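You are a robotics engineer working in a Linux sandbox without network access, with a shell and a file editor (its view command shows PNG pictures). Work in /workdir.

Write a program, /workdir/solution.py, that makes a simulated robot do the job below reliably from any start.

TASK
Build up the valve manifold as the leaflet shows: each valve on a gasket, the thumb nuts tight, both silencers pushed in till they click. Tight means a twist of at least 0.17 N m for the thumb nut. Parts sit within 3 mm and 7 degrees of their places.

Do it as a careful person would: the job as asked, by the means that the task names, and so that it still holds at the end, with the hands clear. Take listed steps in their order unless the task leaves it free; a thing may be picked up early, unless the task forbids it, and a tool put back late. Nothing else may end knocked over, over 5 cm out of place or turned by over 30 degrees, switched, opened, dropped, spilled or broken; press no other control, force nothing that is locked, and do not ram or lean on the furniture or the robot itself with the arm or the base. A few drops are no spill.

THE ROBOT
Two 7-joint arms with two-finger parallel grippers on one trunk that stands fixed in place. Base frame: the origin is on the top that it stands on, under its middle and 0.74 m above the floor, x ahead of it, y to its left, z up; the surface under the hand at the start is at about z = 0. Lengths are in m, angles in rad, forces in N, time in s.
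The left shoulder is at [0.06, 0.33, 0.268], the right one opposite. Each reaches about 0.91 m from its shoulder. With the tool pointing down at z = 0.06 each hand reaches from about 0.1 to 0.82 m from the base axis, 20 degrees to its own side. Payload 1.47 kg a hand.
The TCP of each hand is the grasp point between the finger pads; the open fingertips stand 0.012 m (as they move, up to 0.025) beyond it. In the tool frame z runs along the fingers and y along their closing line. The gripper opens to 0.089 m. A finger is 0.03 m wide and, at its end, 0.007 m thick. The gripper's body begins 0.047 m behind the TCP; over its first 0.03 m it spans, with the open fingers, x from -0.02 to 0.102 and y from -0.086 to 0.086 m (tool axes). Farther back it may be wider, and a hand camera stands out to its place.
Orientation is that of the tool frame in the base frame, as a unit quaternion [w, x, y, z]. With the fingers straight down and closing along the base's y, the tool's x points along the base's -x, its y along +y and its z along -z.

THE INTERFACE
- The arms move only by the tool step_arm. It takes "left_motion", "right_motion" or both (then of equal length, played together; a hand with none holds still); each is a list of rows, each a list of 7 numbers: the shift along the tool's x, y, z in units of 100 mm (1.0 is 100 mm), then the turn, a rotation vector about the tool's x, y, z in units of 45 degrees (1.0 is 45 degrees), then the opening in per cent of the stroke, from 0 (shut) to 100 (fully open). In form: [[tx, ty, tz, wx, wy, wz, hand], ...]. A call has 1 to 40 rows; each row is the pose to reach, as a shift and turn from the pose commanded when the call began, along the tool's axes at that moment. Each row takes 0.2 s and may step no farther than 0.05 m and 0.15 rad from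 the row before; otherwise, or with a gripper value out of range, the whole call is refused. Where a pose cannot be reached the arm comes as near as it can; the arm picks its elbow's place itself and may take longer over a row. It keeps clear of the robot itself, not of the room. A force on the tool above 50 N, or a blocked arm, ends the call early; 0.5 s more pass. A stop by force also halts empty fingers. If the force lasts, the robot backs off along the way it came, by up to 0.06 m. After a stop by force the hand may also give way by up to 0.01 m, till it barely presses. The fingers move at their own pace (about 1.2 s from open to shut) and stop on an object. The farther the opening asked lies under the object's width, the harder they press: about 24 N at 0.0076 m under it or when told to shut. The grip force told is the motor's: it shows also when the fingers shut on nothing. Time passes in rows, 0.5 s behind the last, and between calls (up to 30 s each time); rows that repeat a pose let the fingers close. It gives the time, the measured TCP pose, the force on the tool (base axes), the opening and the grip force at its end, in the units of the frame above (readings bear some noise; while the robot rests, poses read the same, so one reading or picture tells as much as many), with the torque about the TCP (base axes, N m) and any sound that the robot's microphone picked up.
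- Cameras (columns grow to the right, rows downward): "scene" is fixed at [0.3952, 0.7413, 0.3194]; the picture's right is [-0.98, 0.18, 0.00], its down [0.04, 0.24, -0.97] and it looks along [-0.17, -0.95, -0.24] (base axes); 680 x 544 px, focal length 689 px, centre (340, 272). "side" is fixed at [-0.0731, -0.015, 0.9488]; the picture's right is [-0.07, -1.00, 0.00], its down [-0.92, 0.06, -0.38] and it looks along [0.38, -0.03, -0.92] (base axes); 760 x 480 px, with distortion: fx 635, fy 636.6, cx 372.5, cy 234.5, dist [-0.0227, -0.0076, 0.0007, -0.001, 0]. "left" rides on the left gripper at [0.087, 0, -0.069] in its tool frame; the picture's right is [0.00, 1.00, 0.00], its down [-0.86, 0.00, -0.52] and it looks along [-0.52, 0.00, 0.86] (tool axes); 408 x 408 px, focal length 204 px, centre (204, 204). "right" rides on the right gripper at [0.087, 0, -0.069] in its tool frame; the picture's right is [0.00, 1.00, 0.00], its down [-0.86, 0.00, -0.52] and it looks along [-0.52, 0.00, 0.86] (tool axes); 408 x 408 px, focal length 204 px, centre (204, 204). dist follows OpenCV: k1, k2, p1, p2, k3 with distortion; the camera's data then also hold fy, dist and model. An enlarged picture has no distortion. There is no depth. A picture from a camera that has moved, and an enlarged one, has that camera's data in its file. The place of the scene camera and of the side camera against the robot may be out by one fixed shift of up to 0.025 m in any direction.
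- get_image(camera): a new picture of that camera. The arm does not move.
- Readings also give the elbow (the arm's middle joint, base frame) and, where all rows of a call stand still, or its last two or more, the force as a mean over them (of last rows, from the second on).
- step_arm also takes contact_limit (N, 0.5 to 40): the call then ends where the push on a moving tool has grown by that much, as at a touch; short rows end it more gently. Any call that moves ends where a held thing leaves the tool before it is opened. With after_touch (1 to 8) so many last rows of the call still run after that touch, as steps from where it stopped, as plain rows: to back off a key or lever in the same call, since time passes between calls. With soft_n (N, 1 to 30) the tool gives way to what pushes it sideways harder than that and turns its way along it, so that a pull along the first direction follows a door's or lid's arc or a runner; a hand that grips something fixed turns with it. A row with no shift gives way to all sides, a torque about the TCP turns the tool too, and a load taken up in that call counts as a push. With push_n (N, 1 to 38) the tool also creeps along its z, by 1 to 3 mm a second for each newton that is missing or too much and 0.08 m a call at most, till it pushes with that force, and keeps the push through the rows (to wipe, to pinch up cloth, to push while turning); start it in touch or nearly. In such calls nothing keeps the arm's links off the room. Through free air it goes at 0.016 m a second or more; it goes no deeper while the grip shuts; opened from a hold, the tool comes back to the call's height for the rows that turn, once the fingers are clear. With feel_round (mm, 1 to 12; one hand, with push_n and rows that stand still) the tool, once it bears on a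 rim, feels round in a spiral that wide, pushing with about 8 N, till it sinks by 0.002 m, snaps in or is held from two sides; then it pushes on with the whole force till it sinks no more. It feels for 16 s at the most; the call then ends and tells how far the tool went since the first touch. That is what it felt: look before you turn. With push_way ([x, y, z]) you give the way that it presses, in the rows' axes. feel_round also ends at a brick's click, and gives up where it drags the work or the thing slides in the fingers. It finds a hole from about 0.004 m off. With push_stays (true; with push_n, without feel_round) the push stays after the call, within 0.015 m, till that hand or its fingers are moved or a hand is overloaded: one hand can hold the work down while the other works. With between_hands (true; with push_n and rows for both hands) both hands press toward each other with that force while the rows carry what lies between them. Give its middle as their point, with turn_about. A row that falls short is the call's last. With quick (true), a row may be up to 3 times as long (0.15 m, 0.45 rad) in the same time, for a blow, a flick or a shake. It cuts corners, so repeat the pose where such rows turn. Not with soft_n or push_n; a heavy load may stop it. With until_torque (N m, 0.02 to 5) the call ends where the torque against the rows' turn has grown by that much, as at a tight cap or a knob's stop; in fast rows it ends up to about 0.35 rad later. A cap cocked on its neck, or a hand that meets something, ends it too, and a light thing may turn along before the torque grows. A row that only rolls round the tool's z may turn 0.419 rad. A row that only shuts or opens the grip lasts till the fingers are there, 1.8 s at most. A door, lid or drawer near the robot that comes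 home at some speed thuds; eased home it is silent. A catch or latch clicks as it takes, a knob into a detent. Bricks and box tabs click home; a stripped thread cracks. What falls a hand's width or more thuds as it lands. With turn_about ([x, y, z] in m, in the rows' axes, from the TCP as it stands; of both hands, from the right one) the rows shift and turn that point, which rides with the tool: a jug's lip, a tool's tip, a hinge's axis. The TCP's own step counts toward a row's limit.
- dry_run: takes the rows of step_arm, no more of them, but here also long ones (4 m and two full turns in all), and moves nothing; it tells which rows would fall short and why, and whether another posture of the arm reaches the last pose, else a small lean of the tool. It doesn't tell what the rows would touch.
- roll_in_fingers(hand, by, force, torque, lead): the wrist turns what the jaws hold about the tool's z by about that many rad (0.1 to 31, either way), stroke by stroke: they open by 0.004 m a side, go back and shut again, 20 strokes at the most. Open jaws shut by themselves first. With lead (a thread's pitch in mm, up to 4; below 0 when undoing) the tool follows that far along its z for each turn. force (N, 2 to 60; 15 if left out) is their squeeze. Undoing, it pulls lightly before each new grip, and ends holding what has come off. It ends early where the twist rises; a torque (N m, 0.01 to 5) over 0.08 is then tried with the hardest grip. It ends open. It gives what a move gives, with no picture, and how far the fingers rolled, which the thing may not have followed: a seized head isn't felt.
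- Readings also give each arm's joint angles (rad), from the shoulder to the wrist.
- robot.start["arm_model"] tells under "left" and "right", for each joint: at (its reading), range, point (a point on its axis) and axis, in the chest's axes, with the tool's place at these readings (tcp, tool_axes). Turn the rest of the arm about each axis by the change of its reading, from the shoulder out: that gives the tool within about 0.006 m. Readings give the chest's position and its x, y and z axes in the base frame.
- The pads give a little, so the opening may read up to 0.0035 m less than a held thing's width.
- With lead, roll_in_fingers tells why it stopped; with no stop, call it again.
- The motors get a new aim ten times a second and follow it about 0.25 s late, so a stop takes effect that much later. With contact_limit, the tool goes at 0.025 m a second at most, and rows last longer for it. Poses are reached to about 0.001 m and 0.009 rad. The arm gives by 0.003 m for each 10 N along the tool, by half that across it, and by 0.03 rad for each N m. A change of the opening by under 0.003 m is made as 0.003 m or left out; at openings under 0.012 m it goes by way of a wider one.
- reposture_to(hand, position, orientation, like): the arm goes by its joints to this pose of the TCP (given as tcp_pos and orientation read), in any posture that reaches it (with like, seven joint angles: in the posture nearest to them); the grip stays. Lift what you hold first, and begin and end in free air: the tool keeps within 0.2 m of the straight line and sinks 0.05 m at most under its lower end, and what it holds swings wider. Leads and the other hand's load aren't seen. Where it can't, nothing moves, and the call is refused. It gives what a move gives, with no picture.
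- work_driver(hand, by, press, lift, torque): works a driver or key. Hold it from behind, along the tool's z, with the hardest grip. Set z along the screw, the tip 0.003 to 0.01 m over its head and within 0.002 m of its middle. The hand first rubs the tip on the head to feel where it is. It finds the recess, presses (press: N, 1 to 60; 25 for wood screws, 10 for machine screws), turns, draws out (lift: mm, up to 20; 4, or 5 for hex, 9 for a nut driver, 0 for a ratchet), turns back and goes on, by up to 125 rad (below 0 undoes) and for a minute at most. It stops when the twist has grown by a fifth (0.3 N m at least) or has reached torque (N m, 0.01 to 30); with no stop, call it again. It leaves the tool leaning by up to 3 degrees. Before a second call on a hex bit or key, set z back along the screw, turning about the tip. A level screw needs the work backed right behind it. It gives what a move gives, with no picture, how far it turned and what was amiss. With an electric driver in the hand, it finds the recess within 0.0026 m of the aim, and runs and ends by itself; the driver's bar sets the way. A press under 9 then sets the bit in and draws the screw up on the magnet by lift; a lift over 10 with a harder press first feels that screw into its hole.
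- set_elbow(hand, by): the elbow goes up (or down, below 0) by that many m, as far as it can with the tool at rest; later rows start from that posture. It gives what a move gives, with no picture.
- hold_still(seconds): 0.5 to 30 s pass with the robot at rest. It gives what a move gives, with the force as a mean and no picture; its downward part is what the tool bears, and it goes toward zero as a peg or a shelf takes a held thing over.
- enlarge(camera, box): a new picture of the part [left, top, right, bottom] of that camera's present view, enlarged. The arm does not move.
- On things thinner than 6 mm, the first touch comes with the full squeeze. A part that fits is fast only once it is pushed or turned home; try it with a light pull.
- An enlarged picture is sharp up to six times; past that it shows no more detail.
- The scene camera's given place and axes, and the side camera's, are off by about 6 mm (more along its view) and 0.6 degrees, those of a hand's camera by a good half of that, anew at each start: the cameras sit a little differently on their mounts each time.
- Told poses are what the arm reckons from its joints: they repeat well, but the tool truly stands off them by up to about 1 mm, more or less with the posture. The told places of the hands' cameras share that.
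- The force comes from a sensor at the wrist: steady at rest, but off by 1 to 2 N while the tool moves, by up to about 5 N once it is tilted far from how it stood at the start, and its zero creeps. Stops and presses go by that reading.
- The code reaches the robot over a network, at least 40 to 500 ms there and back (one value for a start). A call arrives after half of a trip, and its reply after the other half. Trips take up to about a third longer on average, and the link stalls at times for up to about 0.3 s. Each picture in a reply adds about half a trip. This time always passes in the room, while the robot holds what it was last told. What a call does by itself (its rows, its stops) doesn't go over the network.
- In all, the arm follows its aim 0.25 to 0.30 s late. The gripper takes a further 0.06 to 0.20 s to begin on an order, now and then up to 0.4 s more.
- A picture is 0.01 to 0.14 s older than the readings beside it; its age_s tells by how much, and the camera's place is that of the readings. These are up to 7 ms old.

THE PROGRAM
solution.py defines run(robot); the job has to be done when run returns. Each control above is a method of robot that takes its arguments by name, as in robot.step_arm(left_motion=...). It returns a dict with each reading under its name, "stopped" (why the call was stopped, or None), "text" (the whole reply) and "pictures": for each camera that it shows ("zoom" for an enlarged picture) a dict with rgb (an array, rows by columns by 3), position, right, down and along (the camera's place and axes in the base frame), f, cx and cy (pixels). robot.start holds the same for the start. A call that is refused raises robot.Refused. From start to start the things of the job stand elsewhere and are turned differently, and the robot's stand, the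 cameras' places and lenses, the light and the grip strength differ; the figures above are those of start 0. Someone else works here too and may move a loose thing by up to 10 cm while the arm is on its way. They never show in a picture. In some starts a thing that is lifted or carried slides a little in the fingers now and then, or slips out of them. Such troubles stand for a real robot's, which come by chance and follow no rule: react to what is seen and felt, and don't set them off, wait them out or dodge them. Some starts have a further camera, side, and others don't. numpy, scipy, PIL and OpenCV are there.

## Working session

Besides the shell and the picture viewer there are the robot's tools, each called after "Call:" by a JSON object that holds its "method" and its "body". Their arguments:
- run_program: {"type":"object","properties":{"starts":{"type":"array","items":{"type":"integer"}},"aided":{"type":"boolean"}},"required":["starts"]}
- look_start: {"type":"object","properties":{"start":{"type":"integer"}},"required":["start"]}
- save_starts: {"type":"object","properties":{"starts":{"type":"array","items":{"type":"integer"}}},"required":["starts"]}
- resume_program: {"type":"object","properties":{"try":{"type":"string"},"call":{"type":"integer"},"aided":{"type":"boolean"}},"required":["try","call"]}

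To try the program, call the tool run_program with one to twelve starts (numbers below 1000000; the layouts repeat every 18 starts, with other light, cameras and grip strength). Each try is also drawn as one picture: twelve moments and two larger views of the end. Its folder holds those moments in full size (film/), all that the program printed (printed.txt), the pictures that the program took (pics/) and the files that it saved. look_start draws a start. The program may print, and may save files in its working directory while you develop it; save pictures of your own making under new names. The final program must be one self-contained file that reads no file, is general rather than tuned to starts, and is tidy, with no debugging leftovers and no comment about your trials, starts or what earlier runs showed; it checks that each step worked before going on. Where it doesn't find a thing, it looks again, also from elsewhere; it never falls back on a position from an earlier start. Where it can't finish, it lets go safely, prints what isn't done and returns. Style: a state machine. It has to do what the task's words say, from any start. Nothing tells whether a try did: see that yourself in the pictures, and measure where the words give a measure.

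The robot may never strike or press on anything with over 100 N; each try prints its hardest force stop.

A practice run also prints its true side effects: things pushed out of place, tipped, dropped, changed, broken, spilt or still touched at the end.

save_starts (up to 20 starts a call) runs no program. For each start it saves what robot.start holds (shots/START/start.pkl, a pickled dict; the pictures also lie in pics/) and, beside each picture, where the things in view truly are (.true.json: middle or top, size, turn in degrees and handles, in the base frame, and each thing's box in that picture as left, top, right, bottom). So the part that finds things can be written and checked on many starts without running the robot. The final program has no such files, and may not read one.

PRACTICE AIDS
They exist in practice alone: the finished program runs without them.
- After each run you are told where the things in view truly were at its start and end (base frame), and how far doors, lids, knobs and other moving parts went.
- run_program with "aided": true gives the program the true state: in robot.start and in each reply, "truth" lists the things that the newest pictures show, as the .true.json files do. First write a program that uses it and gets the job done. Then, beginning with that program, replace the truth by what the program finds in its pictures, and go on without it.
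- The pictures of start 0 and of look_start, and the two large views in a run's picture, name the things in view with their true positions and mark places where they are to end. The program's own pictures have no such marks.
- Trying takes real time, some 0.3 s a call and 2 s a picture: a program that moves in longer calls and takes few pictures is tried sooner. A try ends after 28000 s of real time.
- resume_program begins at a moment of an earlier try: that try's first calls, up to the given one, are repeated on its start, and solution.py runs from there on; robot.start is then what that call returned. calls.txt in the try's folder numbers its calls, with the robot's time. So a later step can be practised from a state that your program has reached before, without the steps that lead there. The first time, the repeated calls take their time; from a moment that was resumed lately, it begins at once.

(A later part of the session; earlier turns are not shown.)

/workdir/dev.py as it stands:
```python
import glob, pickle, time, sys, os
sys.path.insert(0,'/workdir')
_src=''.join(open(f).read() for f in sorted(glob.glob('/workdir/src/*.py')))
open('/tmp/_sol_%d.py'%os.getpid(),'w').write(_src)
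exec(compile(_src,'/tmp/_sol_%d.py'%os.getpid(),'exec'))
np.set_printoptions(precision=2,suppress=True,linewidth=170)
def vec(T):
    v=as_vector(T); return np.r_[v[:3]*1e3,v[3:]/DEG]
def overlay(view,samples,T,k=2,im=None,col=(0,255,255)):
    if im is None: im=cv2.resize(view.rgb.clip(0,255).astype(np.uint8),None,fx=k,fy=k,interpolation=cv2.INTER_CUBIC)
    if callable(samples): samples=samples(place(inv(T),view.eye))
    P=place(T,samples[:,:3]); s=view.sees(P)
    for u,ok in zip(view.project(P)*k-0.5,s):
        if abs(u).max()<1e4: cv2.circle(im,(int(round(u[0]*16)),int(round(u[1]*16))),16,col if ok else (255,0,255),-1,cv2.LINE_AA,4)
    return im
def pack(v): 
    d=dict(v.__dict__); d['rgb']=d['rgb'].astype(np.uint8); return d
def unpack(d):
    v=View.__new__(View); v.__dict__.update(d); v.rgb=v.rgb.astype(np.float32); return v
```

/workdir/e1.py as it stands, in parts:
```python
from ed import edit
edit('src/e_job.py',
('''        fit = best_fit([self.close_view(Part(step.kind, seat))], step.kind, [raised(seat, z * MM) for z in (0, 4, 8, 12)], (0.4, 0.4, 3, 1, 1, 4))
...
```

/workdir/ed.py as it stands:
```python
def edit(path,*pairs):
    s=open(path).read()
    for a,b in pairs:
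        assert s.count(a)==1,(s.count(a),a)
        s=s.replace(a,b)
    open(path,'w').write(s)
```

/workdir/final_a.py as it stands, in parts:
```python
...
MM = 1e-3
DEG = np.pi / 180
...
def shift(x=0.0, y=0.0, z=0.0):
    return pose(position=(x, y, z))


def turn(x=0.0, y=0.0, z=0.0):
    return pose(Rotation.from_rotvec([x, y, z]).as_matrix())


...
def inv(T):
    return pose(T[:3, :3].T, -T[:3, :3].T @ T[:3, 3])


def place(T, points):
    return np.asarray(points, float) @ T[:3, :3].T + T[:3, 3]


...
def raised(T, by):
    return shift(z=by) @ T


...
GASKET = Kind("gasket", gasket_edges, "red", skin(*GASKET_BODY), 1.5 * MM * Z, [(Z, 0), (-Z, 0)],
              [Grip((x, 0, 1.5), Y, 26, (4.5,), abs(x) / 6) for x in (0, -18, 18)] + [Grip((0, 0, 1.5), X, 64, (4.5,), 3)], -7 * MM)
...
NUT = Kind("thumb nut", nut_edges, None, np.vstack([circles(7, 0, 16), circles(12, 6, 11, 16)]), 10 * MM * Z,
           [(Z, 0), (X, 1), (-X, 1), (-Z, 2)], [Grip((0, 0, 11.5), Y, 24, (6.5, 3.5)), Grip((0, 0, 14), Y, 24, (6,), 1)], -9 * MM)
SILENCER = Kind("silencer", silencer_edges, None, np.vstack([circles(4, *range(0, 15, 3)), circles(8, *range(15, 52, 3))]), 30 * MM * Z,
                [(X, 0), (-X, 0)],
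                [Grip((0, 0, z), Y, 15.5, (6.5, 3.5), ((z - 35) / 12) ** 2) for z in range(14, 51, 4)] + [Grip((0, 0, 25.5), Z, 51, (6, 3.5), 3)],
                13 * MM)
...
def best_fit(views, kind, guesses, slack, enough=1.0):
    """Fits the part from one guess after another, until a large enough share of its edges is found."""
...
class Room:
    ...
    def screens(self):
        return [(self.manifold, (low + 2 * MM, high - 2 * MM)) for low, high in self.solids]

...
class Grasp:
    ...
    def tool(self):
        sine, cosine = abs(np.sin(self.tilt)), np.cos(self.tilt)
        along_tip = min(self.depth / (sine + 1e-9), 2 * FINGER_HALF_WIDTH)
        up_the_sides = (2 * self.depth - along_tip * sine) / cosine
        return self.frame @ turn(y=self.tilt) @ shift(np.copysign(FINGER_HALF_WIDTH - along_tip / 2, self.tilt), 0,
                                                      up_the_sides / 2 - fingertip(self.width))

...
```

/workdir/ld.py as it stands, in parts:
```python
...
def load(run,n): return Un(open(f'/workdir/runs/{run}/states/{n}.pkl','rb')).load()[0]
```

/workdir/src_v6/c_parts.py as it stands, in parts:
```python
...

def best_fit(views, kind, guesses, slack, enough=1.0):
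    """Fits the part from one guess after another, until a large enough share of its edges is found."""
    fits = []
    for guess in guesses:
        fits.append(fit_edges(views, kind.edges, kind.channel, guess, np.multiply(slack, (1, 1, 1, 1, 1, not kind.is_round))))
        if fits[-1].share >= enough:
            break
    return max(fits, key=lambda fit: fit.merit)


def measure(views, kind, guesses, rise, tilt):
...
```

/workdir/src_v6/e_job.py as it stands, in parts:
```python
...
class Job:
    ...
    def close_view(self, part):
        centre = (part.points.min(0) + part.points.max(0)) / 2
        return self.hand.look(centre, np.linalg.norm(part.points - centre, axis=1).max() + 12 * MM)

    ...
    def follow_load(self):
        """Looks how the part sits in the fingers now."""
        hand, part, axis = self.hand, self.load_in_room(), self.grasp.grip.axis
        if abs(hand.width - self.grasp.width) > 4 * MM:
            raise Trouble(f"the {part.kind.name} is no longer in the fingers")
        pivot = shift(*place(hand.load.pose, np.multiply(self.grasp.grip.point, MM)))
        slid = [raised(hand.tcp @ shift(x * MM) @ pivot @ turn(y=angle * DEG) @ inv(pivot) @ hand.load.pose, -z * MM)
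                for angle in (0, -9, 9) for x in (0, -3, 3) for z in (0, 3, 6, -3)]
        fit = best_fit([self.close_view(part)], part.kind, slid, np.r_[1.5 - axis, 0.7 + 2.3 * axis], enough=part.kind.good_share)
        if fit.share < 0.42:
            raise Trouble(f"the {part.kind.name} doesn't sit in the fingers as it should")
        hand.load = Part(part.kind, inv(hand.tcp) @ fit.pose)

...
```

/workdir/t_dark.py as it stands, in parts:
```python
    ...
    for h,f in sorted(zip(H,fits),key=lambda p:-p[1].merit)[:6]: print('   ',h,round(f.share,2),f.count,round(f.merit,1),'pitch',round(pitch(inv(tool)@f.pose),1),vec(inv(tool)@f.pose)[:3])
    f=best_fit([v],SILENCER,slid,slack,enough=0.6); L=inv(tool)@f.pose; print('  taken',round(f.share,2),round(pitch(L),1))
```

```bash
cd /workdir && cat ld.py; grep -n "def pack" -A12 dev.py; cat > t_enough.py <<'EOT'
import sys,glob
from dev import *
KN={'gasket_edges':GASKET,'nut_edges':NUT,'silencer_edges':SILENCER}
NM={'gasket_edges':'valve gasket','nut_edges':'thumb nut','silencer_edges':'silencer'}
out=[]
for d in sorted(glob.glob('runs/02[5-9]_*'))[int(sys.argv[1])::2]:
    try: LOG=pickle.load(open(d+'/log.pkl','rb'))
    except Exception as e: continue
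    for i,e in enumerate(LOG):
        for name,P_,share,guess,who in e.get('fits',[]):
            if 'follow_load' not in str(who) or name not in('nut_edges','silencer_edges'): continue
            kind=KN[name]; v=unpack(e['view']); tool=v.screens[0][0]
            tr=[t for t in e['truth'] if t['name']==NM[name] and np.linalg.norm(np.array(t['centre'])-place(guess,kind.middle))<0.02]
            if not tr: continue
            L=inv(tool)@guess
            if abs(L[1,2])>0.5: continue
            zpad=place(inv(L),(0,0,0.018))[2] if kind is SILENCER else 0.0115
            pivot=shift(*place(L,(0,0,zpad))); axis=Y
            H=[(a,x,zz) for a in (0,-9,9) for x in (0,-3,3) for zz in (0,3,6,-3)]
            slid=[raised(tool@shift(x*MM)@pivot@turn(y=a*DEG)@inv(pivot)@L,-zz*MM) for a,x,zz in H]
            slack=np.r_[1.5-axis,0.7+2.3*axis]
            t0=time.time(); fits=[best_fit([v],kind,[T],slack) for T in slid]
            out.append(dict(run=d,i=i,kind=kind.name,tag=e['tag'],truth=tr[0],fits=[(f.pose,f.share,f.count) for f in fits],t=time.time()-t0))
pickle.dump(out,open(f'enough{sys.argv[1]}.pkl','wb')); print(len(out))
EOT
export OMP_NUM_THREADS=1 OPENBLAS_NUM_THREADS=1; (python t_enough.py 0 & python t_enough.py 1; wait) 2>&1 | tail -5
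```

```text
import io,contextlib,os
os.makedirs('/tmp/h',exist_ok=True); _c=os.getcwd(); os.chdir('/tmp/h')
exec(open('/workdir/harness.py').read()); os.chdir(_c)
def load(run,n): return Un(open(f'/workdir/runs/{run}/states/{n}.pkl','rb')).load()[0]
16:def pack(v): 
17-    d=dict(v.__dict__); d['rgb']=d['rgb'].astype(np.uint8); return d
18-def unpack(d):
19-    v=View.__new__(View); v.__dict__.update(d); v.rgb=v.rgb.astype(np.float32); return v
Traceback (most recent call last):
  File "/workdir/t_enough.py", line 10, in <module>
    for name,P_,share,guess,who in e.get('fits',[]):
        ^^^^^^^^^^^^^^^^^^^^^^^
ValueError: not enough values to unpack (expected 5, got 4)
```

```bash
cd /workdir && sed -i "s/for name,P_,share,guess,who in e.get('fits',\[\]):/for name,P_,share,guess,who in [(*f,'follow_load' if e['tag'] in('CARRY','LOWER') else '')[:5] for f in e.get('fits',[])]:/" t_enough.py && export OMP_NUM_THREADS=1 OPENBLAS_NUM_THREADS=1; (python t_enough.py 0 & python t_enough.py 1; wait) 2>&1 | tail -5
cat > t_enough2.py <<'EOT'
from dev import *
D=pickle.load(open('enough0.pkl','rb'))+pickle.load(open('enough1.pkl','rb'))
for kind in (NUT,SILENCER):
    R=[d for d in D if d['kind']==kind.name]; print(kind.name,len(R),'cpu',np.mean([d['t'] for d in R]).round(1),'first share pct',np.percentile([d['fits'][0][1] for d in R],[5,10,25,50,75]).round(2))
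    mid=np.array([0,0,0.008 if kind is NUT else 0.0255])
    def choose(fits,enough,margin):
        seen=[]
        for k,f in enumerate(fits):
            seen.append(f)
            if f[1]>=enough: break
        return max(enumerate(seen),key=lambda p:p[1][2]*(p[1][1]-0.5+margin*(p[0]==0)))[1]
    for enough,margin in ((0.6,0),(0.7,0),(0.8,0),(0.9,0),(0.95,0),(1.1,0),(0.9,0.1),(0.95,0.1),(1.1,0.1)):
        et=[];ep=[]
        for d in R:
            T=choose(d['fits'],enough,margin)[0]; tilt=np.degrees(np.arccos(abs(T[2,2]))); tt=d['truth']['tilt']; tt=min(tt,180-tt)
            et.append(abs(tilt-tt)); ep.append(np.linalg.norm((place(T,mid)-d['truth']['centre'])[:2])*1e3)
        print('  ',enough,margin,'tilt err',np.percentile(et,[50,90,97,100]).round(1),'n>4:',np.sum(np.array(et)>4),' xy err',np.percentile(ep,[50,90,97,100]).round(1),'n>2.2:',np.sum(np.array(ep)>2.2))
EOT
python t_enough2.py
```

```text
81
86
thumb nut 116 cpu 0.8 first share pct [0.66 0.71 0.76 0.81 0.84]
   0.6 0 tilt err [ 0.8  2.6  3.3 13.9] n>4: 2  xy err [0.8 1.6 2.4 3.1] n>2.2: 7
   0.7 0 tilt err [ 0.8  2.6  3.4 13.9] n>4: 3  xy err [0.8 1.7 2.5 5. ] n>2.2: 8
   0.8 0 tilt err [ 0.8  2.1  3.5 13.9] n>4: 3  xy err [1.1 3.1 3.6 5. ] n>2.2: 29
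   0.9 0 tilt err [ 0.7  2.2  4.6 13.9] n>4: 4  xy err [2.3 3.5 4.3 5. ] n>2.2: 62
   0.95 0 tilt err [ 0.7  2.4  6.2 13.9] n>4: 5  xy err [2.3 3.6 4.3 5. ] n>2.2: 63
   1.1 0 tilt err [ 0.7  2.4  6.2 13.9] n>4: 5  xy err [2.3 3.6 4.3 5. ] n>2.2: 64
   0.9 0.1 tilt err [ 0.8  2.6  3.6 20.8] n>4: 3  xy err [0.9 2.7 3.4 5. ] n>2.2: 19
   0.95 0.1 tilt err [ 0.8  2.6  3.6 20.8] n>4: 3  xy err [0.9 2.7 3.5 5. ] n>2.2: 20
   1.1 0.1 tilt err [ 0.8  2.6  3.6 20.8] n>4: 3  xy err [0.9 2.7 3.5 5. ] n>2.2: 21
silencer 51 cpu 0.7 first share pct [0.73 0.84 0.92 0.97 0.99]
   0.6 0 tilt err [1.6 2.6 2.8 2.8] n>4: 0  xy err [0.7 1.6 2.2 2.4] n>2.2: 2
   0.7 0 tilt err [1.6 2.6 2.8 7.4] n>4: 1  xy err [0.7 1.6 2.2 2.4] n>2.2: 2
   0.8 0 tilt err [1.6 2.6 2.8 7.4] n>4: 1  xy err [0.7 1.6 2.2 2.4] n>2.2: 2
   0.9 0 tilt err [1.7 2.8 2.8 7.4] n>4: 1  xy err [0.6 1.4 1.7 2.1] n>2.2: 0
   0.95 0 tilt err [1.7 2.8 5.1 8. ] n>4: 2  xy err [0.6 1.5 1.8 2.1] n>2.2: 0
   1.1 0 tilt err [1.8 5.1 6.8 8. ] n>4: 7  xy err [0.7 1.5 1.9 2.4] n>2.2: 1
   0.9 0.1 tilt err [1.6 2.7 2.8 2.8] n>4: 0  xy err [0.6 1.5 1.9 2.1] n>2.2: 0
   0.95 0.1 tilt err [1.6 2.7 2.8 2.8] n>4: 0  xy err [0.6 1.5 1.9 2.1] n>2.2: 0
   1.1 0.1 tilt err [1.6 2.7 2.8 3. ] n>4: 0  xy err [0.6 1.5 1.9 2.1] n>2.2: 0
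```

```bash
cd /workdir && python - <<'EOT'
from ed import edit
edit('src/c_parts.py',
('''def best_fit(views, kind, guesses, slack, enough=1.0):
    """Fits the part from one guess after another, until a large enough share of its edges is found."""
''','''def best_fit(views, kind, guesses, slack, enough=1.0, favour=0.0):
    """Fits the part from one guess after another, until a large enough share of its edges is found. The first is ahead by favour."""
'''),
('''            break
    return max(fits, key=lambda fit: fit.merit)
''','''            break
    return max(fits, key=lambda fit: fit.merit + favour * fit.count * (fit is fits[0]))
'''))
edit('src/e_job.py',
('''        fit = best_fit([self.close_view(part)], part.kind, slid, np.r_[1.5 - axis, 0.7 + 2.3 * axis], enough=part.kind.good_share)
''','''        enough = 0.9 if part.kind is SILENCER else part.kind.good_share  # its long flanks still fit when it has slid
        fit = best_fit([self.close_view(part)], part.kind, slid, np.r_[1.5 - axis, 0.7 + 2.3 * axis], enough, favour=0.1)
'''))
EOT
diff -r src src_v6; sed -i 's/f=best_fit(\[v\],SILENCER,slid,slack,enough=0.6)/f=best_fit([v],SILENCER,slid,slack,0.9,0.1)/' t_dark.py && python t_dark.py | grep -E "^#|taken"; cat src/*.py > solution.py; python -c "import solution"
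```

```text
diff -r src/c_parts.py src_v6/c_parts.py
256,257c256,257
< def best_fit(views, kind, guesses, slack, enough=1.0, favour=0.0):
<     """Fits the part from one guess after another, until a large enough share of its edges is found. The first is ahead by favour."""
---
> def best_fit(views, kind, guesses, slack, enough=1.0):
>     """Fits the part from one guess after another, until a large enough share of its edges is found."""
263c263
<     return max(fits, key=lambda fit: fit.merit + favour * fit.count * (fit is fits[0]))
---
>     return max(fits, key=lambda fit: fit.merit)
diff -r src/e_job.py src_v6/e_job.py
105,106c105
<         enough = 0.9 if part.kind is SILENCER else part.kind.good_share  # its long flanks still fit when it has slid
<         fit = best_fit([self.close_view(part)], part.kind, slid, np.r_[1.5 - axis, 0.7 + 2.3 * axis], enough, favour=0.1)
---
>         fit = best_fit([self.close_view(part)], part.kind, slid, np.r_[1.5 - axis, 0.7 + 2.3 * axis], enough=part.kind.good_share)
# 814 first 1.0 62 pitch -127.2
  taken 1.0 -127.2
# 819 first 0.71 63 pitch -126.6
  taken 1.0 -123.1
# 827 first 0.41 71 pitch -122.6
  taken 0.82 -123.3
# 835 first 0.44 66 pitch -121.1
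  taken 0.7 -113.3
```

Call:
{"method": "run_program", "body": {"starts": [135,136,137,138,139,140,141,142,143], "aided": false}}

```text
start 135: the program ran to its end; ended at 1462 s after 828 calls; force stops 0; side effects: none; picture: runs/045_start135/film.png
truly, at the start (base frame, m): valve gasket middle [0.268, 0.276, 0.019], turned -90.0 degrees; solenoid valve middle [0.367, 0.168, 0.019], turned -90.0 degrees; valve gasket middle [0.268, 0.222, 0.019], turned -90.0 degrees; solenoid valve middle [0.367, 0.276, 0.019], turned -90.0 degrees; valve gasket middle [0.268, 0.168, 0.019], turned -90.0 degrees; solenoid valve middle [0.367, 0.222, 0.019], turned -90.0 degrees; thumb nut middle [0.292, -0.258, 0.013], turned -152.0 degrees; thumb nut middle [0.268, -0.302, 0.013], turned 90.0 degrees; thumb nut middle [0.268, -0.356, 0.013], turned 90.0 degrees; silencer middle [0.338, -0.272, 0.033], turned 90.0 degrees; silencer middle [0.336, -0.313, 0.013], turned 25.0 degrees; leaflet middle [0.544, -0.083, 0.133], turned -89.0 degrees; grey valve tray middle [0.323, 0.222, 0.009], turned -90.0 degrees; valve manifold middle [0.303, -0.04, 0.038], turned -90.0 degrees; yellow parts tray middle [0.303, -0.302, 0.011], turned -90.0 degrees
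truly, at the end (base frame, m): valve gasket middle [0.303, -0.091, 0.034], turned -90.0 degrees; solenoid valve middle [0.315, 0.009, 0.05], turned -90.0 degrees; valve gasket middle [0.303, -0.041, 0.034], turned -90.0 degrees; solenoid valve middle [0.314, -0.04, 0.05], turned -89.0 degrees; valve gasket middle [0.303, 0.009, 0.034], turned -90.0 degrees; solenoid valve middle [0.313, -0.091, 0.05], turned -90.0 degrees; thumb nut middle [0.303, 0.009, 0.072], turned -152.0 degrees; thumb nut middle [0.303, -0.091, 0.072], turned 92.0 degrees; thumb nut middle [0.303, -0.041, 0.072], turned 110.0 degrees; silencer middle [0.303, 0.063, 0.044], turned 131.0 degrees; silencer middle [0.302, -0.145, 0.044], turned 22.0 degrees; orange t-shirt middle [0.302, 0.491, 0.04], its own corners (two of the hem, then the upper outer ends) [[0.346, 0.432, 0.006], [0.298, 0.468, 0.005], [0.309, 0.59, 0.005], [0.385, 0.452, 0.005]], the middle of its top edge [0.295, 0.516, 0.061], 17% lying open; blue t-shirt middle [0.302, -0.569, 0.04], its own corners (two of the hem, then the upper outer ends) [[0.346, -0.628, 0.006], [0.298, -0.592, 0.005], [0.309, -0.47, 0.005], [0.385, -0.608, 0.005]], the middle of its top edge [0.295, -0.544, 0.061], 17% lying open; shirt basket middle [0.3, 0.495, 0.025], turned -90.0 degrees; shirt basket middle [0.3, -0.565, 0.025], turned -90.0 degrees; yellow parts tray middle [0.303, -0.302, 0.011], turned -90.0 degrees
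The manifold is built.

start 136: the program ran to its end; ended at 1422 s after 850 calls; force stops 0; side effects: none; picture: runs/045_start136/film.png
truly, at the start (base frame, m): valve gasket middle [0.268, 0.376, 0.019], turned -90.0 degrees; solenoid valve middle [0.367, 0.268, 0.019], turned -90.0 degrees; valve gasket middle [0.268, 0.322, 0.019], turned -90.0 degrees; solenoid valve middle [0.367, 0.376, 0.019], turned -90.0 degrees; valve gasket middle [0.268, 0.268, 0.019], turned -90.0 degrees; solenoid valve middle [0.367, 0.322, 0.019], turned -90.0 degrees; thumb nut middle [0.282, -0.157, 0.013], turned -172.0 degrees; thumb nut middle [0.268, -0.202, 0.013], turned 90.0 degrees; thumb nut middle [0.268, -0.256, 0.013], turned 90.0 degrees; silencer middle [0.343, -0.146, 0.013], turned -56.0 degrees; silencer middle [0.349, -0.253, 0.013], turned 41.0 degrees; leaflet middle [0.538, 0.06, 0.133], turned -90.0 degrees; grey valve tray middle [0.323, 0.322, 0.009], turned -90.0 degrees; yellow parts tray middle [0.303, -0.202, 0.011], turned -90.0 degrees; valve manifold middle [0.303, 0.06, 0.038], turned -90.0 degrees; folded blue t-shirt middle [0.553, -0.433, 0.031], turned -89.0 degrees
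truly, at the end (base frame, m): valve gasket middle [0.303, 0.06, 0.034], turned -90.0 degrees; solenoid valve middle [0.314, 0.111, 0.05], turned -90.0 degrees; valve gasket middle [0.303, 0.01, 0.034], turned -90.0 degrees; solenoid valve middle [0.314, 0.06, 0.05], turned -90.0 degrees; valve gasket middle [0.302, 0.11, 0.034], turned -88.0 degrees; solenoid valve middle [0.314, 0.01, 0.05], turned -90.0 degrees; thumb nut middle [0.303, 0.11, 0.072], turned -116.0 degrees; thumb nut middle [0.303, 0.06, 0.072], turned 93.0 degrees; thumb nut middle [0.303, 0.01, 0.072], turned 102.0 degrees; silencer middle [0.303, 0.164, 0.044], turned -12.0 degrees; silencer middle [0.303, -0.044, 0.044], turned -11.0 degrees; blue t-shirt middle [0.302, -0.469, 0.04], its own corners (two of the hem, then the upper outer ends) [[0.347, -0.528, 0.006], [0.298, -0.492, 0.005], [0.309, -0.37, 0.005], [0.385, -0.508, 0.005]], the middle of its top edge [0.295, -0.444, 0.061], 17% lying open; shirt basket middle [0.3, -0.465, 0.025], turned -90.0 degrees; orange t-shirt middle [0.301, 0.591, 0.04], its own corners (two of the hem, then the upper outer ends) [[0.346, 0.532, 0.006], [0.298, 0.568, 0.005], [0.308, 0.69, 0.005], [0.385, 0.552, 0.005]], the middle of its top edge [0.295, 0.616, 0.061], 17% lying open; grey valve tray middle [0.323, 0.322, 0.009], turned -90.0 degrees; shirt basket middle [0.3, 0.595, 0.025], turned -90.0 degrees
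The manifold is built.

start 137: the program ran to its end; ended at 1393 s after 865 calls; force stops 0; side effects: none; picture: runs/045_start137/film.png
truly, at the start (base frame, m): valve gasket middle [0.268, 0.176, 0.019], turned -90.0 degrees; solenoid valve middle [0.367, 0.068, 0.019], turned -90.0 degrees; valve gasket middle [0.268, 0.122, 0.019], turned -90.0 degrees; solenoid valve middle [0.367, 0.176, 0.019], turned -90.0 degrees; valve gasket middle [0.268, 0.068, 0.019], turned -90.0 degrees; solenoid valve middle [0.36, 0.112, 0.019], turned 88.0 degrees; thumb nut middle [0.268, -0.348, 0.013], turned 90.0 degrees; thumb nut middle [0.268, -0.402, 0.013], turned 90.0 degrees; thumb nut middle [0.268, -0.456, 0.013], turned 90.0 degrees; silencer middle [0.303, -0.355, 0.013], turned -167.0 degrees; silencer middle [0.344, -0.411, 0.013], turned -50.0 degrees; leaflet middle [0.538, -0.14, 0.133], turned -90.0 degrees; blue t-shirt middle [0.302, -0.669, 0.04], its own corners (two of the hem, then the upper outer ends) [[0.347, -0.728, 0.006], [0.299, -0.692, 0.005], [0.309, -0.57, 0.005], [0.385, -0.708, 0.005]], the middle of its top edge [0.295, -0.644, 0.061], 17% lying open; shirt basket middle [0.3, -0.665, 0.025], turned -90.0 degrees; valve manifold middle [0.303, -0.14, 0.038], turned -90.0 degrees; grey valve tray middle [0.323, 0.122, 0.009], turned -90.0 degrees
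truly, at the end (base frame, m): valve gasket middle [0.304, -0.19, 0.034], turned -90.0 degrees; solenoid valve middle [0.315, -0.09, 0.05], turned -90.0 degrees; valve gasket middle [0.303, -0.14, 0.034], turned -90.0 degrees; solenoid valve middle [0.315, -0.14, 0.05], turned -90.0 degrees; valve gasket middle [0.303, -0.09, 0.034], turned -90.0 degrees; solenoid valve middle [0.313, -0.19, 0.05], turned -90.0 degrees; thumb nut middle [0.303, -0.19, 0.072], turned 128.0 degrees; thumb nut middle [0.303, -0.14, 0.072], turned 128.0 degrees; thumb nut middle [0.303, -0.09, 0.072], turned 141.0 degrees; silencer middle [0.303, -0.036, 0.044], turned 71.0 degrees; silencer middle [0.303, -0.244, 0.044], turned 11.0 degrees; orange t-shirt middle [0.302, 0.391, 0.04], its own corners (two of the hem, then the upper outer ends) [[0.346, 0.332, 0.006], [0.298, 0.368, 0.005], [0.308, 0.49, 0.005], [0.385, 0.352, 0.005]], the middle of its top edge [0.295, 0.416, 0.061], 17% lying open; shirt basket middle [0.3, 0.395, 0.025], turned -90.0 degrees; yellow parts tray middle [0.303, -0.402, 0.011], turned -90.0 degrees; blue t-shirt middle [0.302, -0.669, 0.04], its own corners (two of the hem, then the upper outer ends) [[0.347, -0.728, 0.006], [0.299, -0.692, 0.005], [0.309, -0.57, 0.005], [0.385, -0.708, 0.005]], the middle of its top edge [0.295, -0.644, 0.061], 17% lying open; shirt basket middle [0.3, -0.665, 0.025], turned -90.0 degrees
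PICK: the fingers met something on their way down to the silencer
The manifold is built.

start 138: the program ran to its end; ended at 1632 s after 870 calls; force stops 0; side effects: none; picture: runs/045_start138/film.png
truly, at the start (base frame, m): valve gasket middle [0.268, 0.176, 0.019], turned -90.0 degrees; solenoid valve middle [0.367, 0.068, 0.019], turned -90.0 degrees; valve gasket middle [0.268, 0.122, 0.019], turned -90.0 degrees; solenoid valve middle [0.367, 0.176, 0.019], turned -90.0 degrees; valve gasket middle [0.268, 0.068, 0.019], turned -90.0 degrees; solenoid valve middle [0.367, 0.122, 0.019], turned -90.0 degrees; thumb nut middle [0.309, -0.359, 0.013], turned -130.0 degrees; thumb nut middle [0.311, -0.414, 0.013], turned 130.0 degrees; thumb nut middle [0.268, -0.456, 0.013], turned 90.0 degrees; silencer middle [0.35, -0.346, 0.014], turned 177.0 degrees; silencer middle [0.341, -0.456, 0.013], turned 133.0 degrees; leaflet middle [0.54, -0.116, 0.133], turned -90.0 degrees; blue t-shirt middle [0.302, -0.669, 0.04], its own corners (two of the hem, then the upper outer ends) [[0.346, -0.728, 0.006], [0.298, -0.692, 0.005], [0.309, -0.57, 0.005], [0.385, -0.708, 0.005]], the middle of its top edge [0.295, -0.644, 0.061], 17% lying open; folded blue t-shirt middle [0.553, -0.633, 0.031], turned -89.0 degrees; yellow parts tray middle [0.303, -0.402, 0.011], turned -90.0 degrees; shirt basket middle [0.3, -0.665, 0.025], turned -90.0 degrees
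truly, at the end (base frame, m): valve gasket middle [0.302, -0.19, 0.034], turned -91.0 degrees; solenoid valve middle [0.314, -0.091, 0.05], turned -90.0 degrees; valve gasket middle [0.303, -0.141, 0.034], turned -93.0 degrees; solenoid valve middle [0.314, -0.141, 0.05], turned -90.0 degrees; valve gasket middle [0.302, -0.089, 0.034], turned -88.0 degrees; solenoid valve middle [0.314, -0.191, 0.05], turned -91.0 degrees; thumb nut middle [0.303, -0.19, 0.072], turned -130.0 degrees; thumb nut middle [0.303, -0.09, 0.072], turned 177.0 degrees; thumb nut middle [0.303, -0.14, 0.072], turned 128.0 degrees; silencer middle [0.303, -0.244, 0.044], turned 11.0 degrees; silencer middle [0.303, -0.036, 0.044], turned 91.0 degrees; orange t-shirt middle [0.302, 0.391, 0.04], its own corners (two of the hem, then the upper outer ends) [[0.346, 0.332, 0.006], [0.298, 0.368, 0.005], [0.309, 0.49, 0.005], [0.385, 0.352, 0.005]], the middle of its top edge [0.295, 0.416, 0.061], 17% lying open; shirt basket middle [0.3, 0.395, 0.025], turned -90.0 degrees; yellow parts tray middle [0.303, -0.402, 0.011], turned -90.0 degrees; blue t-shirt middle [0.302, -0.669, 0.04], its own corners (two of the hem, then the upper outer ends) [[0.346, -0.728, 0.006], [0.298, -0.692, 0.005], [0.309, -0.57, 0.005], [0.385, -0.708, 0.005]], the middle of its top edge [0.295, -0.644, 0.061], 17% lying open; shirt basket middle [0.3, -0.665, 0.025], turned -90.0 degrees
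The manifold is built.

start 139: the program ran to its end; ended at 1317 s after 830 calls; force stops 0; side effects: none; picture: runs/045_start139/film.png
truly, at the start (base frame, m): valve gasket middle [0.255, 0.324, 0.019], turned -87.0 degrees; solenoid valve middle [0.36, 0.222, 0.019], turned -87.0 degrees; valve gasket middle [0.258, 0.27, 0.019], turned -87.0 degrees; solenoid valve middle [0.354, 0.329, 0.019], turned -87.0 degrees; valve gasket middle [0.261, 0.216, 0.019], turned -87.0 degrees; solenoid valve middle [0.357, 0.275, 0.019], turned -87.0 degrees; thumb nut middle [0.268, -0.198, 0.013], turned 90.0 degrees; thumb nut middle [0.268, -0.252, 0.013], turned 90.0 degrees; thumb nut middle [0.268, -0.306, 0.013], turned 90.0 degrees; silencer middle [0.324, -0.204, 0.013], turned -17.0 degrees; silencer middle [0.338, -0.282, 0.033], turned 90.0 degrees; leaflet middle [0.547, 0.037, 0.133], turned -87.0 degrees; valve manifold middle [0.303, 0.01, 0.038], turned -90.0 degrees; grey valve tray middle [0.313, 0.273, 0.009], turned -87.0 degrees; yellow parts tray middle [0.303, -0.252, 0.011], turned -90.0 degrees; orange t-shirt middle [0.302, 0.541, 0.04], its own corners (two of the hem, then the upper outer ends) [[0.346, 0.482, 0.006], [0.298, 0.518, 0.005], [0.309, 0.64, 0.005], [0.385, 0.502, 0.005]], the middle of its top edge [0.295, 0.566, 0.061], 17% lying open
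truly, at the end (base frame, m): valve gasket middle [0.303, -0.041, 0.034], turned -91.0 degrees; solenoid valve middle [0.314, 0.06, 0.05], turned -90.0 degrees; valve gasket middle [0.303, 0.009, 0.034], turned -90.0 degrees; solenoid valve middle [0.313, 0.01, 0.05], turned -90.0 degrees; valve gasket middle [0.303, 0.06, 0.034], turned -90.0 degrees; solenoid valve middle [0.314, -0.04, 0.05], turned -90.0 degrees; thumb nut middle [0.303, 0.06, 0.072], turned 104.0 degrees; thumb nut middle [0.303, 0.01, 0.072], turned 86.0 degrees; thumb nut middle [0.303, -0.04, 0.072], turned 113.0 degrees; silencer middle [0.302, -0.094, 0.044], turned -92.0 degrees; silencer middle [0.303, 0.114, 0.044], turned 136.0 degrees; blue t-shirt middle [0.302, -0.519, 0.04], its own corners (two of the hem, then the upper outer ends) [[0.346, -0.578, 0.006], [0.298, -0.542, 0.005], [0.309, -0.42, 0.005], [0.385, -0.558, 0.005]], the middle of its top edge [0.295, -0.494, 0.061], 17% lying open; orange t-shirt middle [0.302, 0.541, 0.04], its own corners (two of the hem, then the upper outer ends) [[0.346, 0.482, 0.006], [0.298, 0.518, 0.005], [0.309, 0.64, 0.005], [0.385, 0.502, 0.005]], the middle of its top edge [0.295, 0.566, 0.061], 17% lying open; shirt basket middle [0.3, -0.515, 0.025], turned -90.0 degrees; shirt basket middle [0.3, 0.545, 0.025], turned -90.0 degrees; grey valve tray middle [0.313, 0.273, 0.009], turned -87.0 degrees
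The manifold is built.

start 140: the program ran to its end; ended at 1450 s after 868 calls; force stops 0; side effects: none; picture: runs/045_start140/film.png
truly, at the start (base frame, m): valve gasket middle [0.256, 0.224, 0.019], turned -90.0 degrees; solenoid valve middle [0.354, 0.115, 0.019], turned -90.0 degrees; valve gasket middle [0.256, 0.17, 0.019], turned -90.0 degrees; solenoid valve middle [0.355, 0.223, 0.019], turned -90.0 degrees; valve gasket middle [0.255, 0.116, 0.019], turned -90.0 degrees; solenoid valve middle [0.355, 0.169, 0.019], turned -90.0 degrees; thumb nut middle [0.274, -0.303, 0.013], turned 99.0 degrees; thumb nut middle [0.282, -0.357, 0.013], turned 99.0 degrees; thumb nut middle [0.29, -0.41, 0.013], turned 99.0 degrees; silencer middle [0.322, -0.306, 0.013], turned -78.0 degrees; silencer middle [0.332, -0.404, 0.013], turned -118.0 degrees; leaflet middle [0.545, -0.088, 0.133], turned -93.0 degrees; grey valve tray middle [0.311, 0.17, 0.009], turned -90.0 degrees; valve manifold middle [0.303, -0.09, 0.038], turned -90.0 degrees; yellow parts tray middle [0.317, -0.352, 0.011], turned -81.0 degrees
truly, at the end (base frame, m): valve gasket middle [0.302, -0.14, 0.034], turned -91.0 degrees; solenoid valve middle [0.314, -0.04, 0.05], turned -90.0 degrees; valve gasket middle [0.303, -0.09, 0.034], turned -91.0 degrees; solenoid valve middle [0.314, -0.091, 0.05], turned -90.0 degrees; valve gasket middle [0.303, -0.04, 0.034], turned -90.0 degrees; solenoid valve middle [0.312, -0.141, 0.05], turned -91.0 degrees; thumb nut middle [0.302, -0.14, 0.072], turned 103.0 degrees; thumb nut middle [0.302, -0.09, 0.072], turned 111.0 degrees; thumb nut middle [0.302, -0.04, 0.072], turned 142.0 degrees; silencer middle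 [0.301, -0.194, 0.044], turned -22.0 degrees; silencer middle [0.303, 0.014, 0.044], turned 91.0 degrees; orange t-shirt middle [0.302, 0.441, 0.04], its own corners (two of the hem, then the upper outer ends) [[0.346, 0.382, 0.006], [0.298, 0.418, 0.005], [0.308, 0.54, 0.005], [0.385, 0.402, 0.005]], the middle of its top edge [0.295, 0.466, 0.061], 17% lying open; shirt basket middle [0.3, 0.445, 0.025], turned -90.0 degrees; yellow parts tray middle [0.317, -0.352, 0.011], turned -81.0 degrees; blue t-shirt middle [0.302, -0.619, 0.04], its own corners (two of the hem, then the upper outer ends) [[0.347, -0.678, 0.006], [0.299, -0.642, 0.005], [0.309, -0.52, 0.005], [0.385, -0.658, 0.005]], the middle of its top edge [0.295, -0.594, 0.061], 17% lying open; shirt basket middle [0.3, -0.615, 0.025], turned -90.0 degrees
The manifold is built.

start 141: the program ran to its end; ended at 1663 s after 971 calls; force stops 0; side effects: none; picture: runs/045_start141/film.png
truly, at the start (base frame, m): valve gasket middle [0.258, 0.27, 0.019], turned -90.0 degrees; solenoid valve middle [0.357, 0.163, 0.019], turned -90.0 degrees; valve gasket middle [0.258, 0.216, 0.019], turned -90.0 degrees; solenoid valve middle [0.357, 0.271, 0.019], turned -90.0 degrees; valve gasket middle [0.258, 0.162, 0.019], turned -90.0 degrees; solenoid valve middle [0.357, 0.217, 0.019], turned -90.0 degrees; thumb nut middle [0.268, -0.248, 0.013], turned 90.0 degrees; thumb nut middle [0.268, -0.302, 0.013], turned 90.0 degrees; thumb nut middle [0.258, -0.36, 0.013], turned 35.0 degrees; silencer middle [0.316, -0.273, 0.013], turned 142.0 degrees; silencer middle [0.333, -0.351, 0.013], turned 110.0 degrees; yellow parts tray middle [0.303, -0.302, 0.011], turned -90.0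 degrees; leaflet middle [0.537, -0.034, 0.133], turned -89.0 degrees; valve manifold middle [0.303, -0.04, 0.038], turned -90.0 degrees; folded blue t-shirt middle [0.553, -0.533, 0.031], turned -89.0 degrees; blue t-shirt middle [0.302, -0.569, 0.04], its own corners (two of the hem, then the upper outer ends) [[0.347, -0.628, 0.006], [0.298, -0.592, 0.005], [0.309, -0.47, 0.005], [0.385, -0.608, 0.005]], the middle of its top edge [0.295, -0.544, 0.061], 17% lying open
truly, at the end (base frame, m): valve gasket middle [0.303, -0.089, 0.034], turned -90.0 degrees; solenoid valve middle [0.313, 0.01, 0.05], turned -90.0 degrees; valve gasket middle [0.304, -0.04, 0.034], turned -89.0 degrees; solenoid valve middle [0.315, -0.039, 0.05], turned -89.0 degrees; valve gasket middle [0.303, 0.01, 0.034], turned -91.0 degrees; solenoid valve middle [0.314, -0.089, 0.05], turned -90.0 degrees; thumb nut middle [0.303, 0.01, 0.072], turned -32.0 degrees; thumb nut middle [0.303, -0.04, 0.072], turned 106.0 degrees; thumb nut middle [0.303, -0.09, 0.072], turned 47.0 degrees; silencer middle [0.303, -0.144, 0.044], turned 1.0 degrees; silencer middle [0.303, 0.064, 0.044], turned 85.0 degrees; orange t-shirt middle [0.302, 0.491, 0.04], its own corners (two of the hem, then the upper outer ends) [[0.346, 0.432, 0.006], [0.298, 0.468, 0.005], [0.308, 0.59, 0.005], [0.385, 0.452, 0.005]], the middle of its top edge [0.295, 0.516, 0.061], 17% lying open; blue t-shirt middle [0.302, -0.569, 0.04], its own corners (two of the hem, then the upper outer ends) [[0.347, -0.628, 0.006], [0.298, -0.592, 0.005], [0.309, -0.47, 0.005], [0.385, -0.608, 0.005]], the middle of its top edge [0.295, -0.544, 0.061], 17% lying open; shirt basket middle [0.3, 0.495, 0.025], turned -90.0 degrees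; shirt basket middle [0.3, -0.565, 0.025], turned -90.0 degrees; yellow parts tray middle [0.303, -0.302, 0.011], turned -90.0 degrees
CARRY: the left hand was stopped: stopped in row 2 (left hand): the held thing left the tool; the commanded pose is now the measured one
CARRY: the right hand was stopped: stopped (right hand): the held thing left the tool; the commanded pose is now the measured one
RECOVER: the right hand fell short of its pose
The manifold is built.

start 142: the program ran to its end; ended at 1414 s after 854 calls; force stops 0; side effects: none; picture: runs/045_start142/film.png
truly, at the start (base frame, m): valve gasket middle [0.268, 0.326, 0.019], turned -90.0 degrees; solenoid valve middle [0.367, 0.218, 0.019], turned -90.0 degrees; valve gasket middle [0.268, 0.272, 0.019], turned -90.0 degrees; solenoid valve middle [0.367, 0.326, 0.019], turned -90.0 degrees; valve gasket middle [0.268, 0.218, 0.019], turned -90.0 degrees; solenoid valve middle [0.367, 0.272, 0.019], turned -90.0 degrees; thumb nut middle [0.257, -0.211, 0.013], turned 88.0 degrees; thumb nut middle [0.255, -0.265, 0.013], turned 88.0 degrees; thumb nut middle [0.304, -0.303, 0.013], turned -30.0 degrees; silencer middle [0.32, -0.215, 0.013], turned 97.0 degrees; silencer middle [0.33, -0.256, 0.013], turned -59.0 degrees; leaflet middle [0.538, 0.01, 0.133], turned -90.0 degrees; yellow parts tray middle [0.29, -0.267, 0.011], turned -92.0 degrees; grey valve tray middle [0.323, 0.272, 0.009], turned -90.0 degrees; valve manifold middle [0.303, 0.01, 0.038], turned -90.0 degrees; folded blue t-shirt middle [0.553, -0.483, 0.031], turned -89.0 degrees
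truly, at the end (base frame, m): valve gasket middle [0.303, -0.04, 0.034], turned -90.0 degrees; solenoid valve middle [0.314, 0.06, 0.05], turned -90.0 degrees; valve gasket middle [0.303, 0.01, 0.034], turned -90.0 degrees; solenoid valve middle [0.314, 0.01, 0.05], turned -90.0 degrees; valve gasket middle [0.303, 0.059, 0.034], turned -91.0 degrees; solenoid valve middle [0.314, -0.04, 0.05], turned -90.0 degrees; thumb nut middle [0.303, 0.06, 0.072], turned 87.0 degrees; thumb nut middle [0.302, -0.04, 0.072], turned 86.0 degrees; thumb nut middle [0.303, 0.01, 0.072], turned -16.0 degrees; silencer middle [0.303, 0.114, 0.044], turned 102.0 degrees; silencer middle [0.302, -0.094, 0.044], turned 2.0 degrees; blue t-shirt middle [0.302, -0.519, 0.04], its own corners (two of the hem, then the upper outer ends) [[0.347, -0.578, 0.006], [0.298, -0.542, 0.005], [0.309, -0.42, 0.005], [0.385, -0.558, 0.005]], the middle of its top edge [0.295, -0.494, 0.061], 17% lying open; orange t-shirt middle [0.301, 0.541, 0.04], its own corners (two of the hem, then the upper outer ends) [[0.346, 0.482, 0.006], [0.298, 0.518, 0.005], [0.308, 0.64, 0.005], [0.385, 0.502, 0.005]], the middle of its top edge [0.295, 0.566, 0.061], 17% lying open; shirt basket middle [0.3, -0.515, 0.025], turned -90.0 degrees; shirt basket middle [0.3, 0.545, 0.025], turned -90.0 degrees; grey valve tray middle [0.323, 0.272, 0.009], turned -90.0 degrees
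The manifold is built.

start 143: the program ran to its end; ended at 1247 s after 835 calls; force stops 0; side effects: none; picture: runs/045_start143/film.png
truly, at the start (base frame, m): valve gasket middle [0.264, 0.176, 0.019], turned -92.0 degrees; solenoid valve middle [0.36, 0.065, 0.019], turned -92.0 degrees; valve gasket middle [0.262, 0.122, 0.019], turned -92.0 degrees; solenoid valve middle [0.363, 0.173, 0.019], turned -92.0 degrees; valve gasket middle [0.261, 0.068, 0.019], turned -92.0 degrees; solenoid valve middle [0.361, 0.119, 0.019], turned -92.0 degrees; thumb nut middle [0.257, -0.349, 0.013], turned 89.0 degrees; thumb nut middle [0.256, -0.403, 0.013], turned 89.0 degrees; thumb nut middle [0.255, -0.457, 0.013], turned 89.0 degrees; silencer middle [0.293, -0.346, 0.013], turned 138.0 degrees; silencer middle [0.304, -0.44, 0.013], turned 63.0 degrees; leaflet middle [0.538, -0.14, 0.133], turned -90.0 degrees; blue t-shirt middle [0.302, -0.669, 0.04], its own corners (two of the hem, then the upper outer ends) [[0.346, -0.728, 0.006], [0.298, -0.692, 0.005], [0.309, -0.57, 0.005], [0.385, -0.708, 0.005]], the middle of its top edge [0.295, -0.644, 0.061], 17% lying open; valve manifold middle [0.303, -0.14, 0.038], turned -90.0 degrees; shirt basket middle [0.3, -0.665, 0.025], turned -90.0 degrees; grey valve tray middle [0.317, 0.121, 0.009], turned -92.0 degrees
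truly, at the end (base frame, m): valve gasket middle [0.302, -0.19, 0.034], turned -90.0 degrees; solenoid valve middle [0.313, -0.09, 0.05], turned -91.0 degrees; valve gasket middle [0.303, -0.14, 0.034], turned -90.0 degrees; solenoid valve middle [0.314, -0.14, 0.05], turned -90.0 degrees; valve gasket middle [0.302, -0.089, 0.034], turned -89.0 degrees; solenoid valve middle [0.313, -0.191, 0.05], turned -90.0 degrees; thumb nut middle [0.302, -0.19, 0.072], turned 89.0 degrees; thumb nut middle [0.303, -0.14, 0.072], turned 123.0 degrees; thumb nut middle [0.303, -0.09, 0.072], turned 128.0 degrees; silencer middle [0.303, -0.036, 0.044], turned 101.0 degrees; silencer middle [0.302, -0.244, 0.044], turned -28.0 degrees; orange t-shirt middle [0.302, 0.391, 0.04], its own corners (two of the hem, then the upper outer ends) [[0.346, 0.332, 0.006], [0.298, 0.368, 0.005], [0.309, 0.49, 0.005], [0.385, 0.352, 0.005]], the middle of its top edge [0.295, 0.416, 0.061], 17% lying open; shirt basket middle [0.3, 0.395, 0.025], turned -90.0 degrees; yellow parts tray middle [0.291, -0.404, 0.011], turned -91.0 degrees; blue t-shirt middle [0.302, -0.669, 0.04], its own corners (two of the hem, then the upper outer ends) [[0.346, -0.728, 0.006], [0.298, -0.692, 0.005], [0.309, -0.57, 0.005], [0.385, -0.708, 0.005]], the middle of its top edge [0.295, -0.644, 0.061], 17% lying open; shirt basket middle [0.3, -0.665, 0.025], turned -90.0 degrees
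The manifold is built.
```

```bash
cd /workdir && cat src/*.py | diff - solution.py && echo same && wc -l solution.py && ls runs | tail -5
```

```text
same
1780 solution.py
045_start139
045_start140
045_start141
045_start142
045_start143
```

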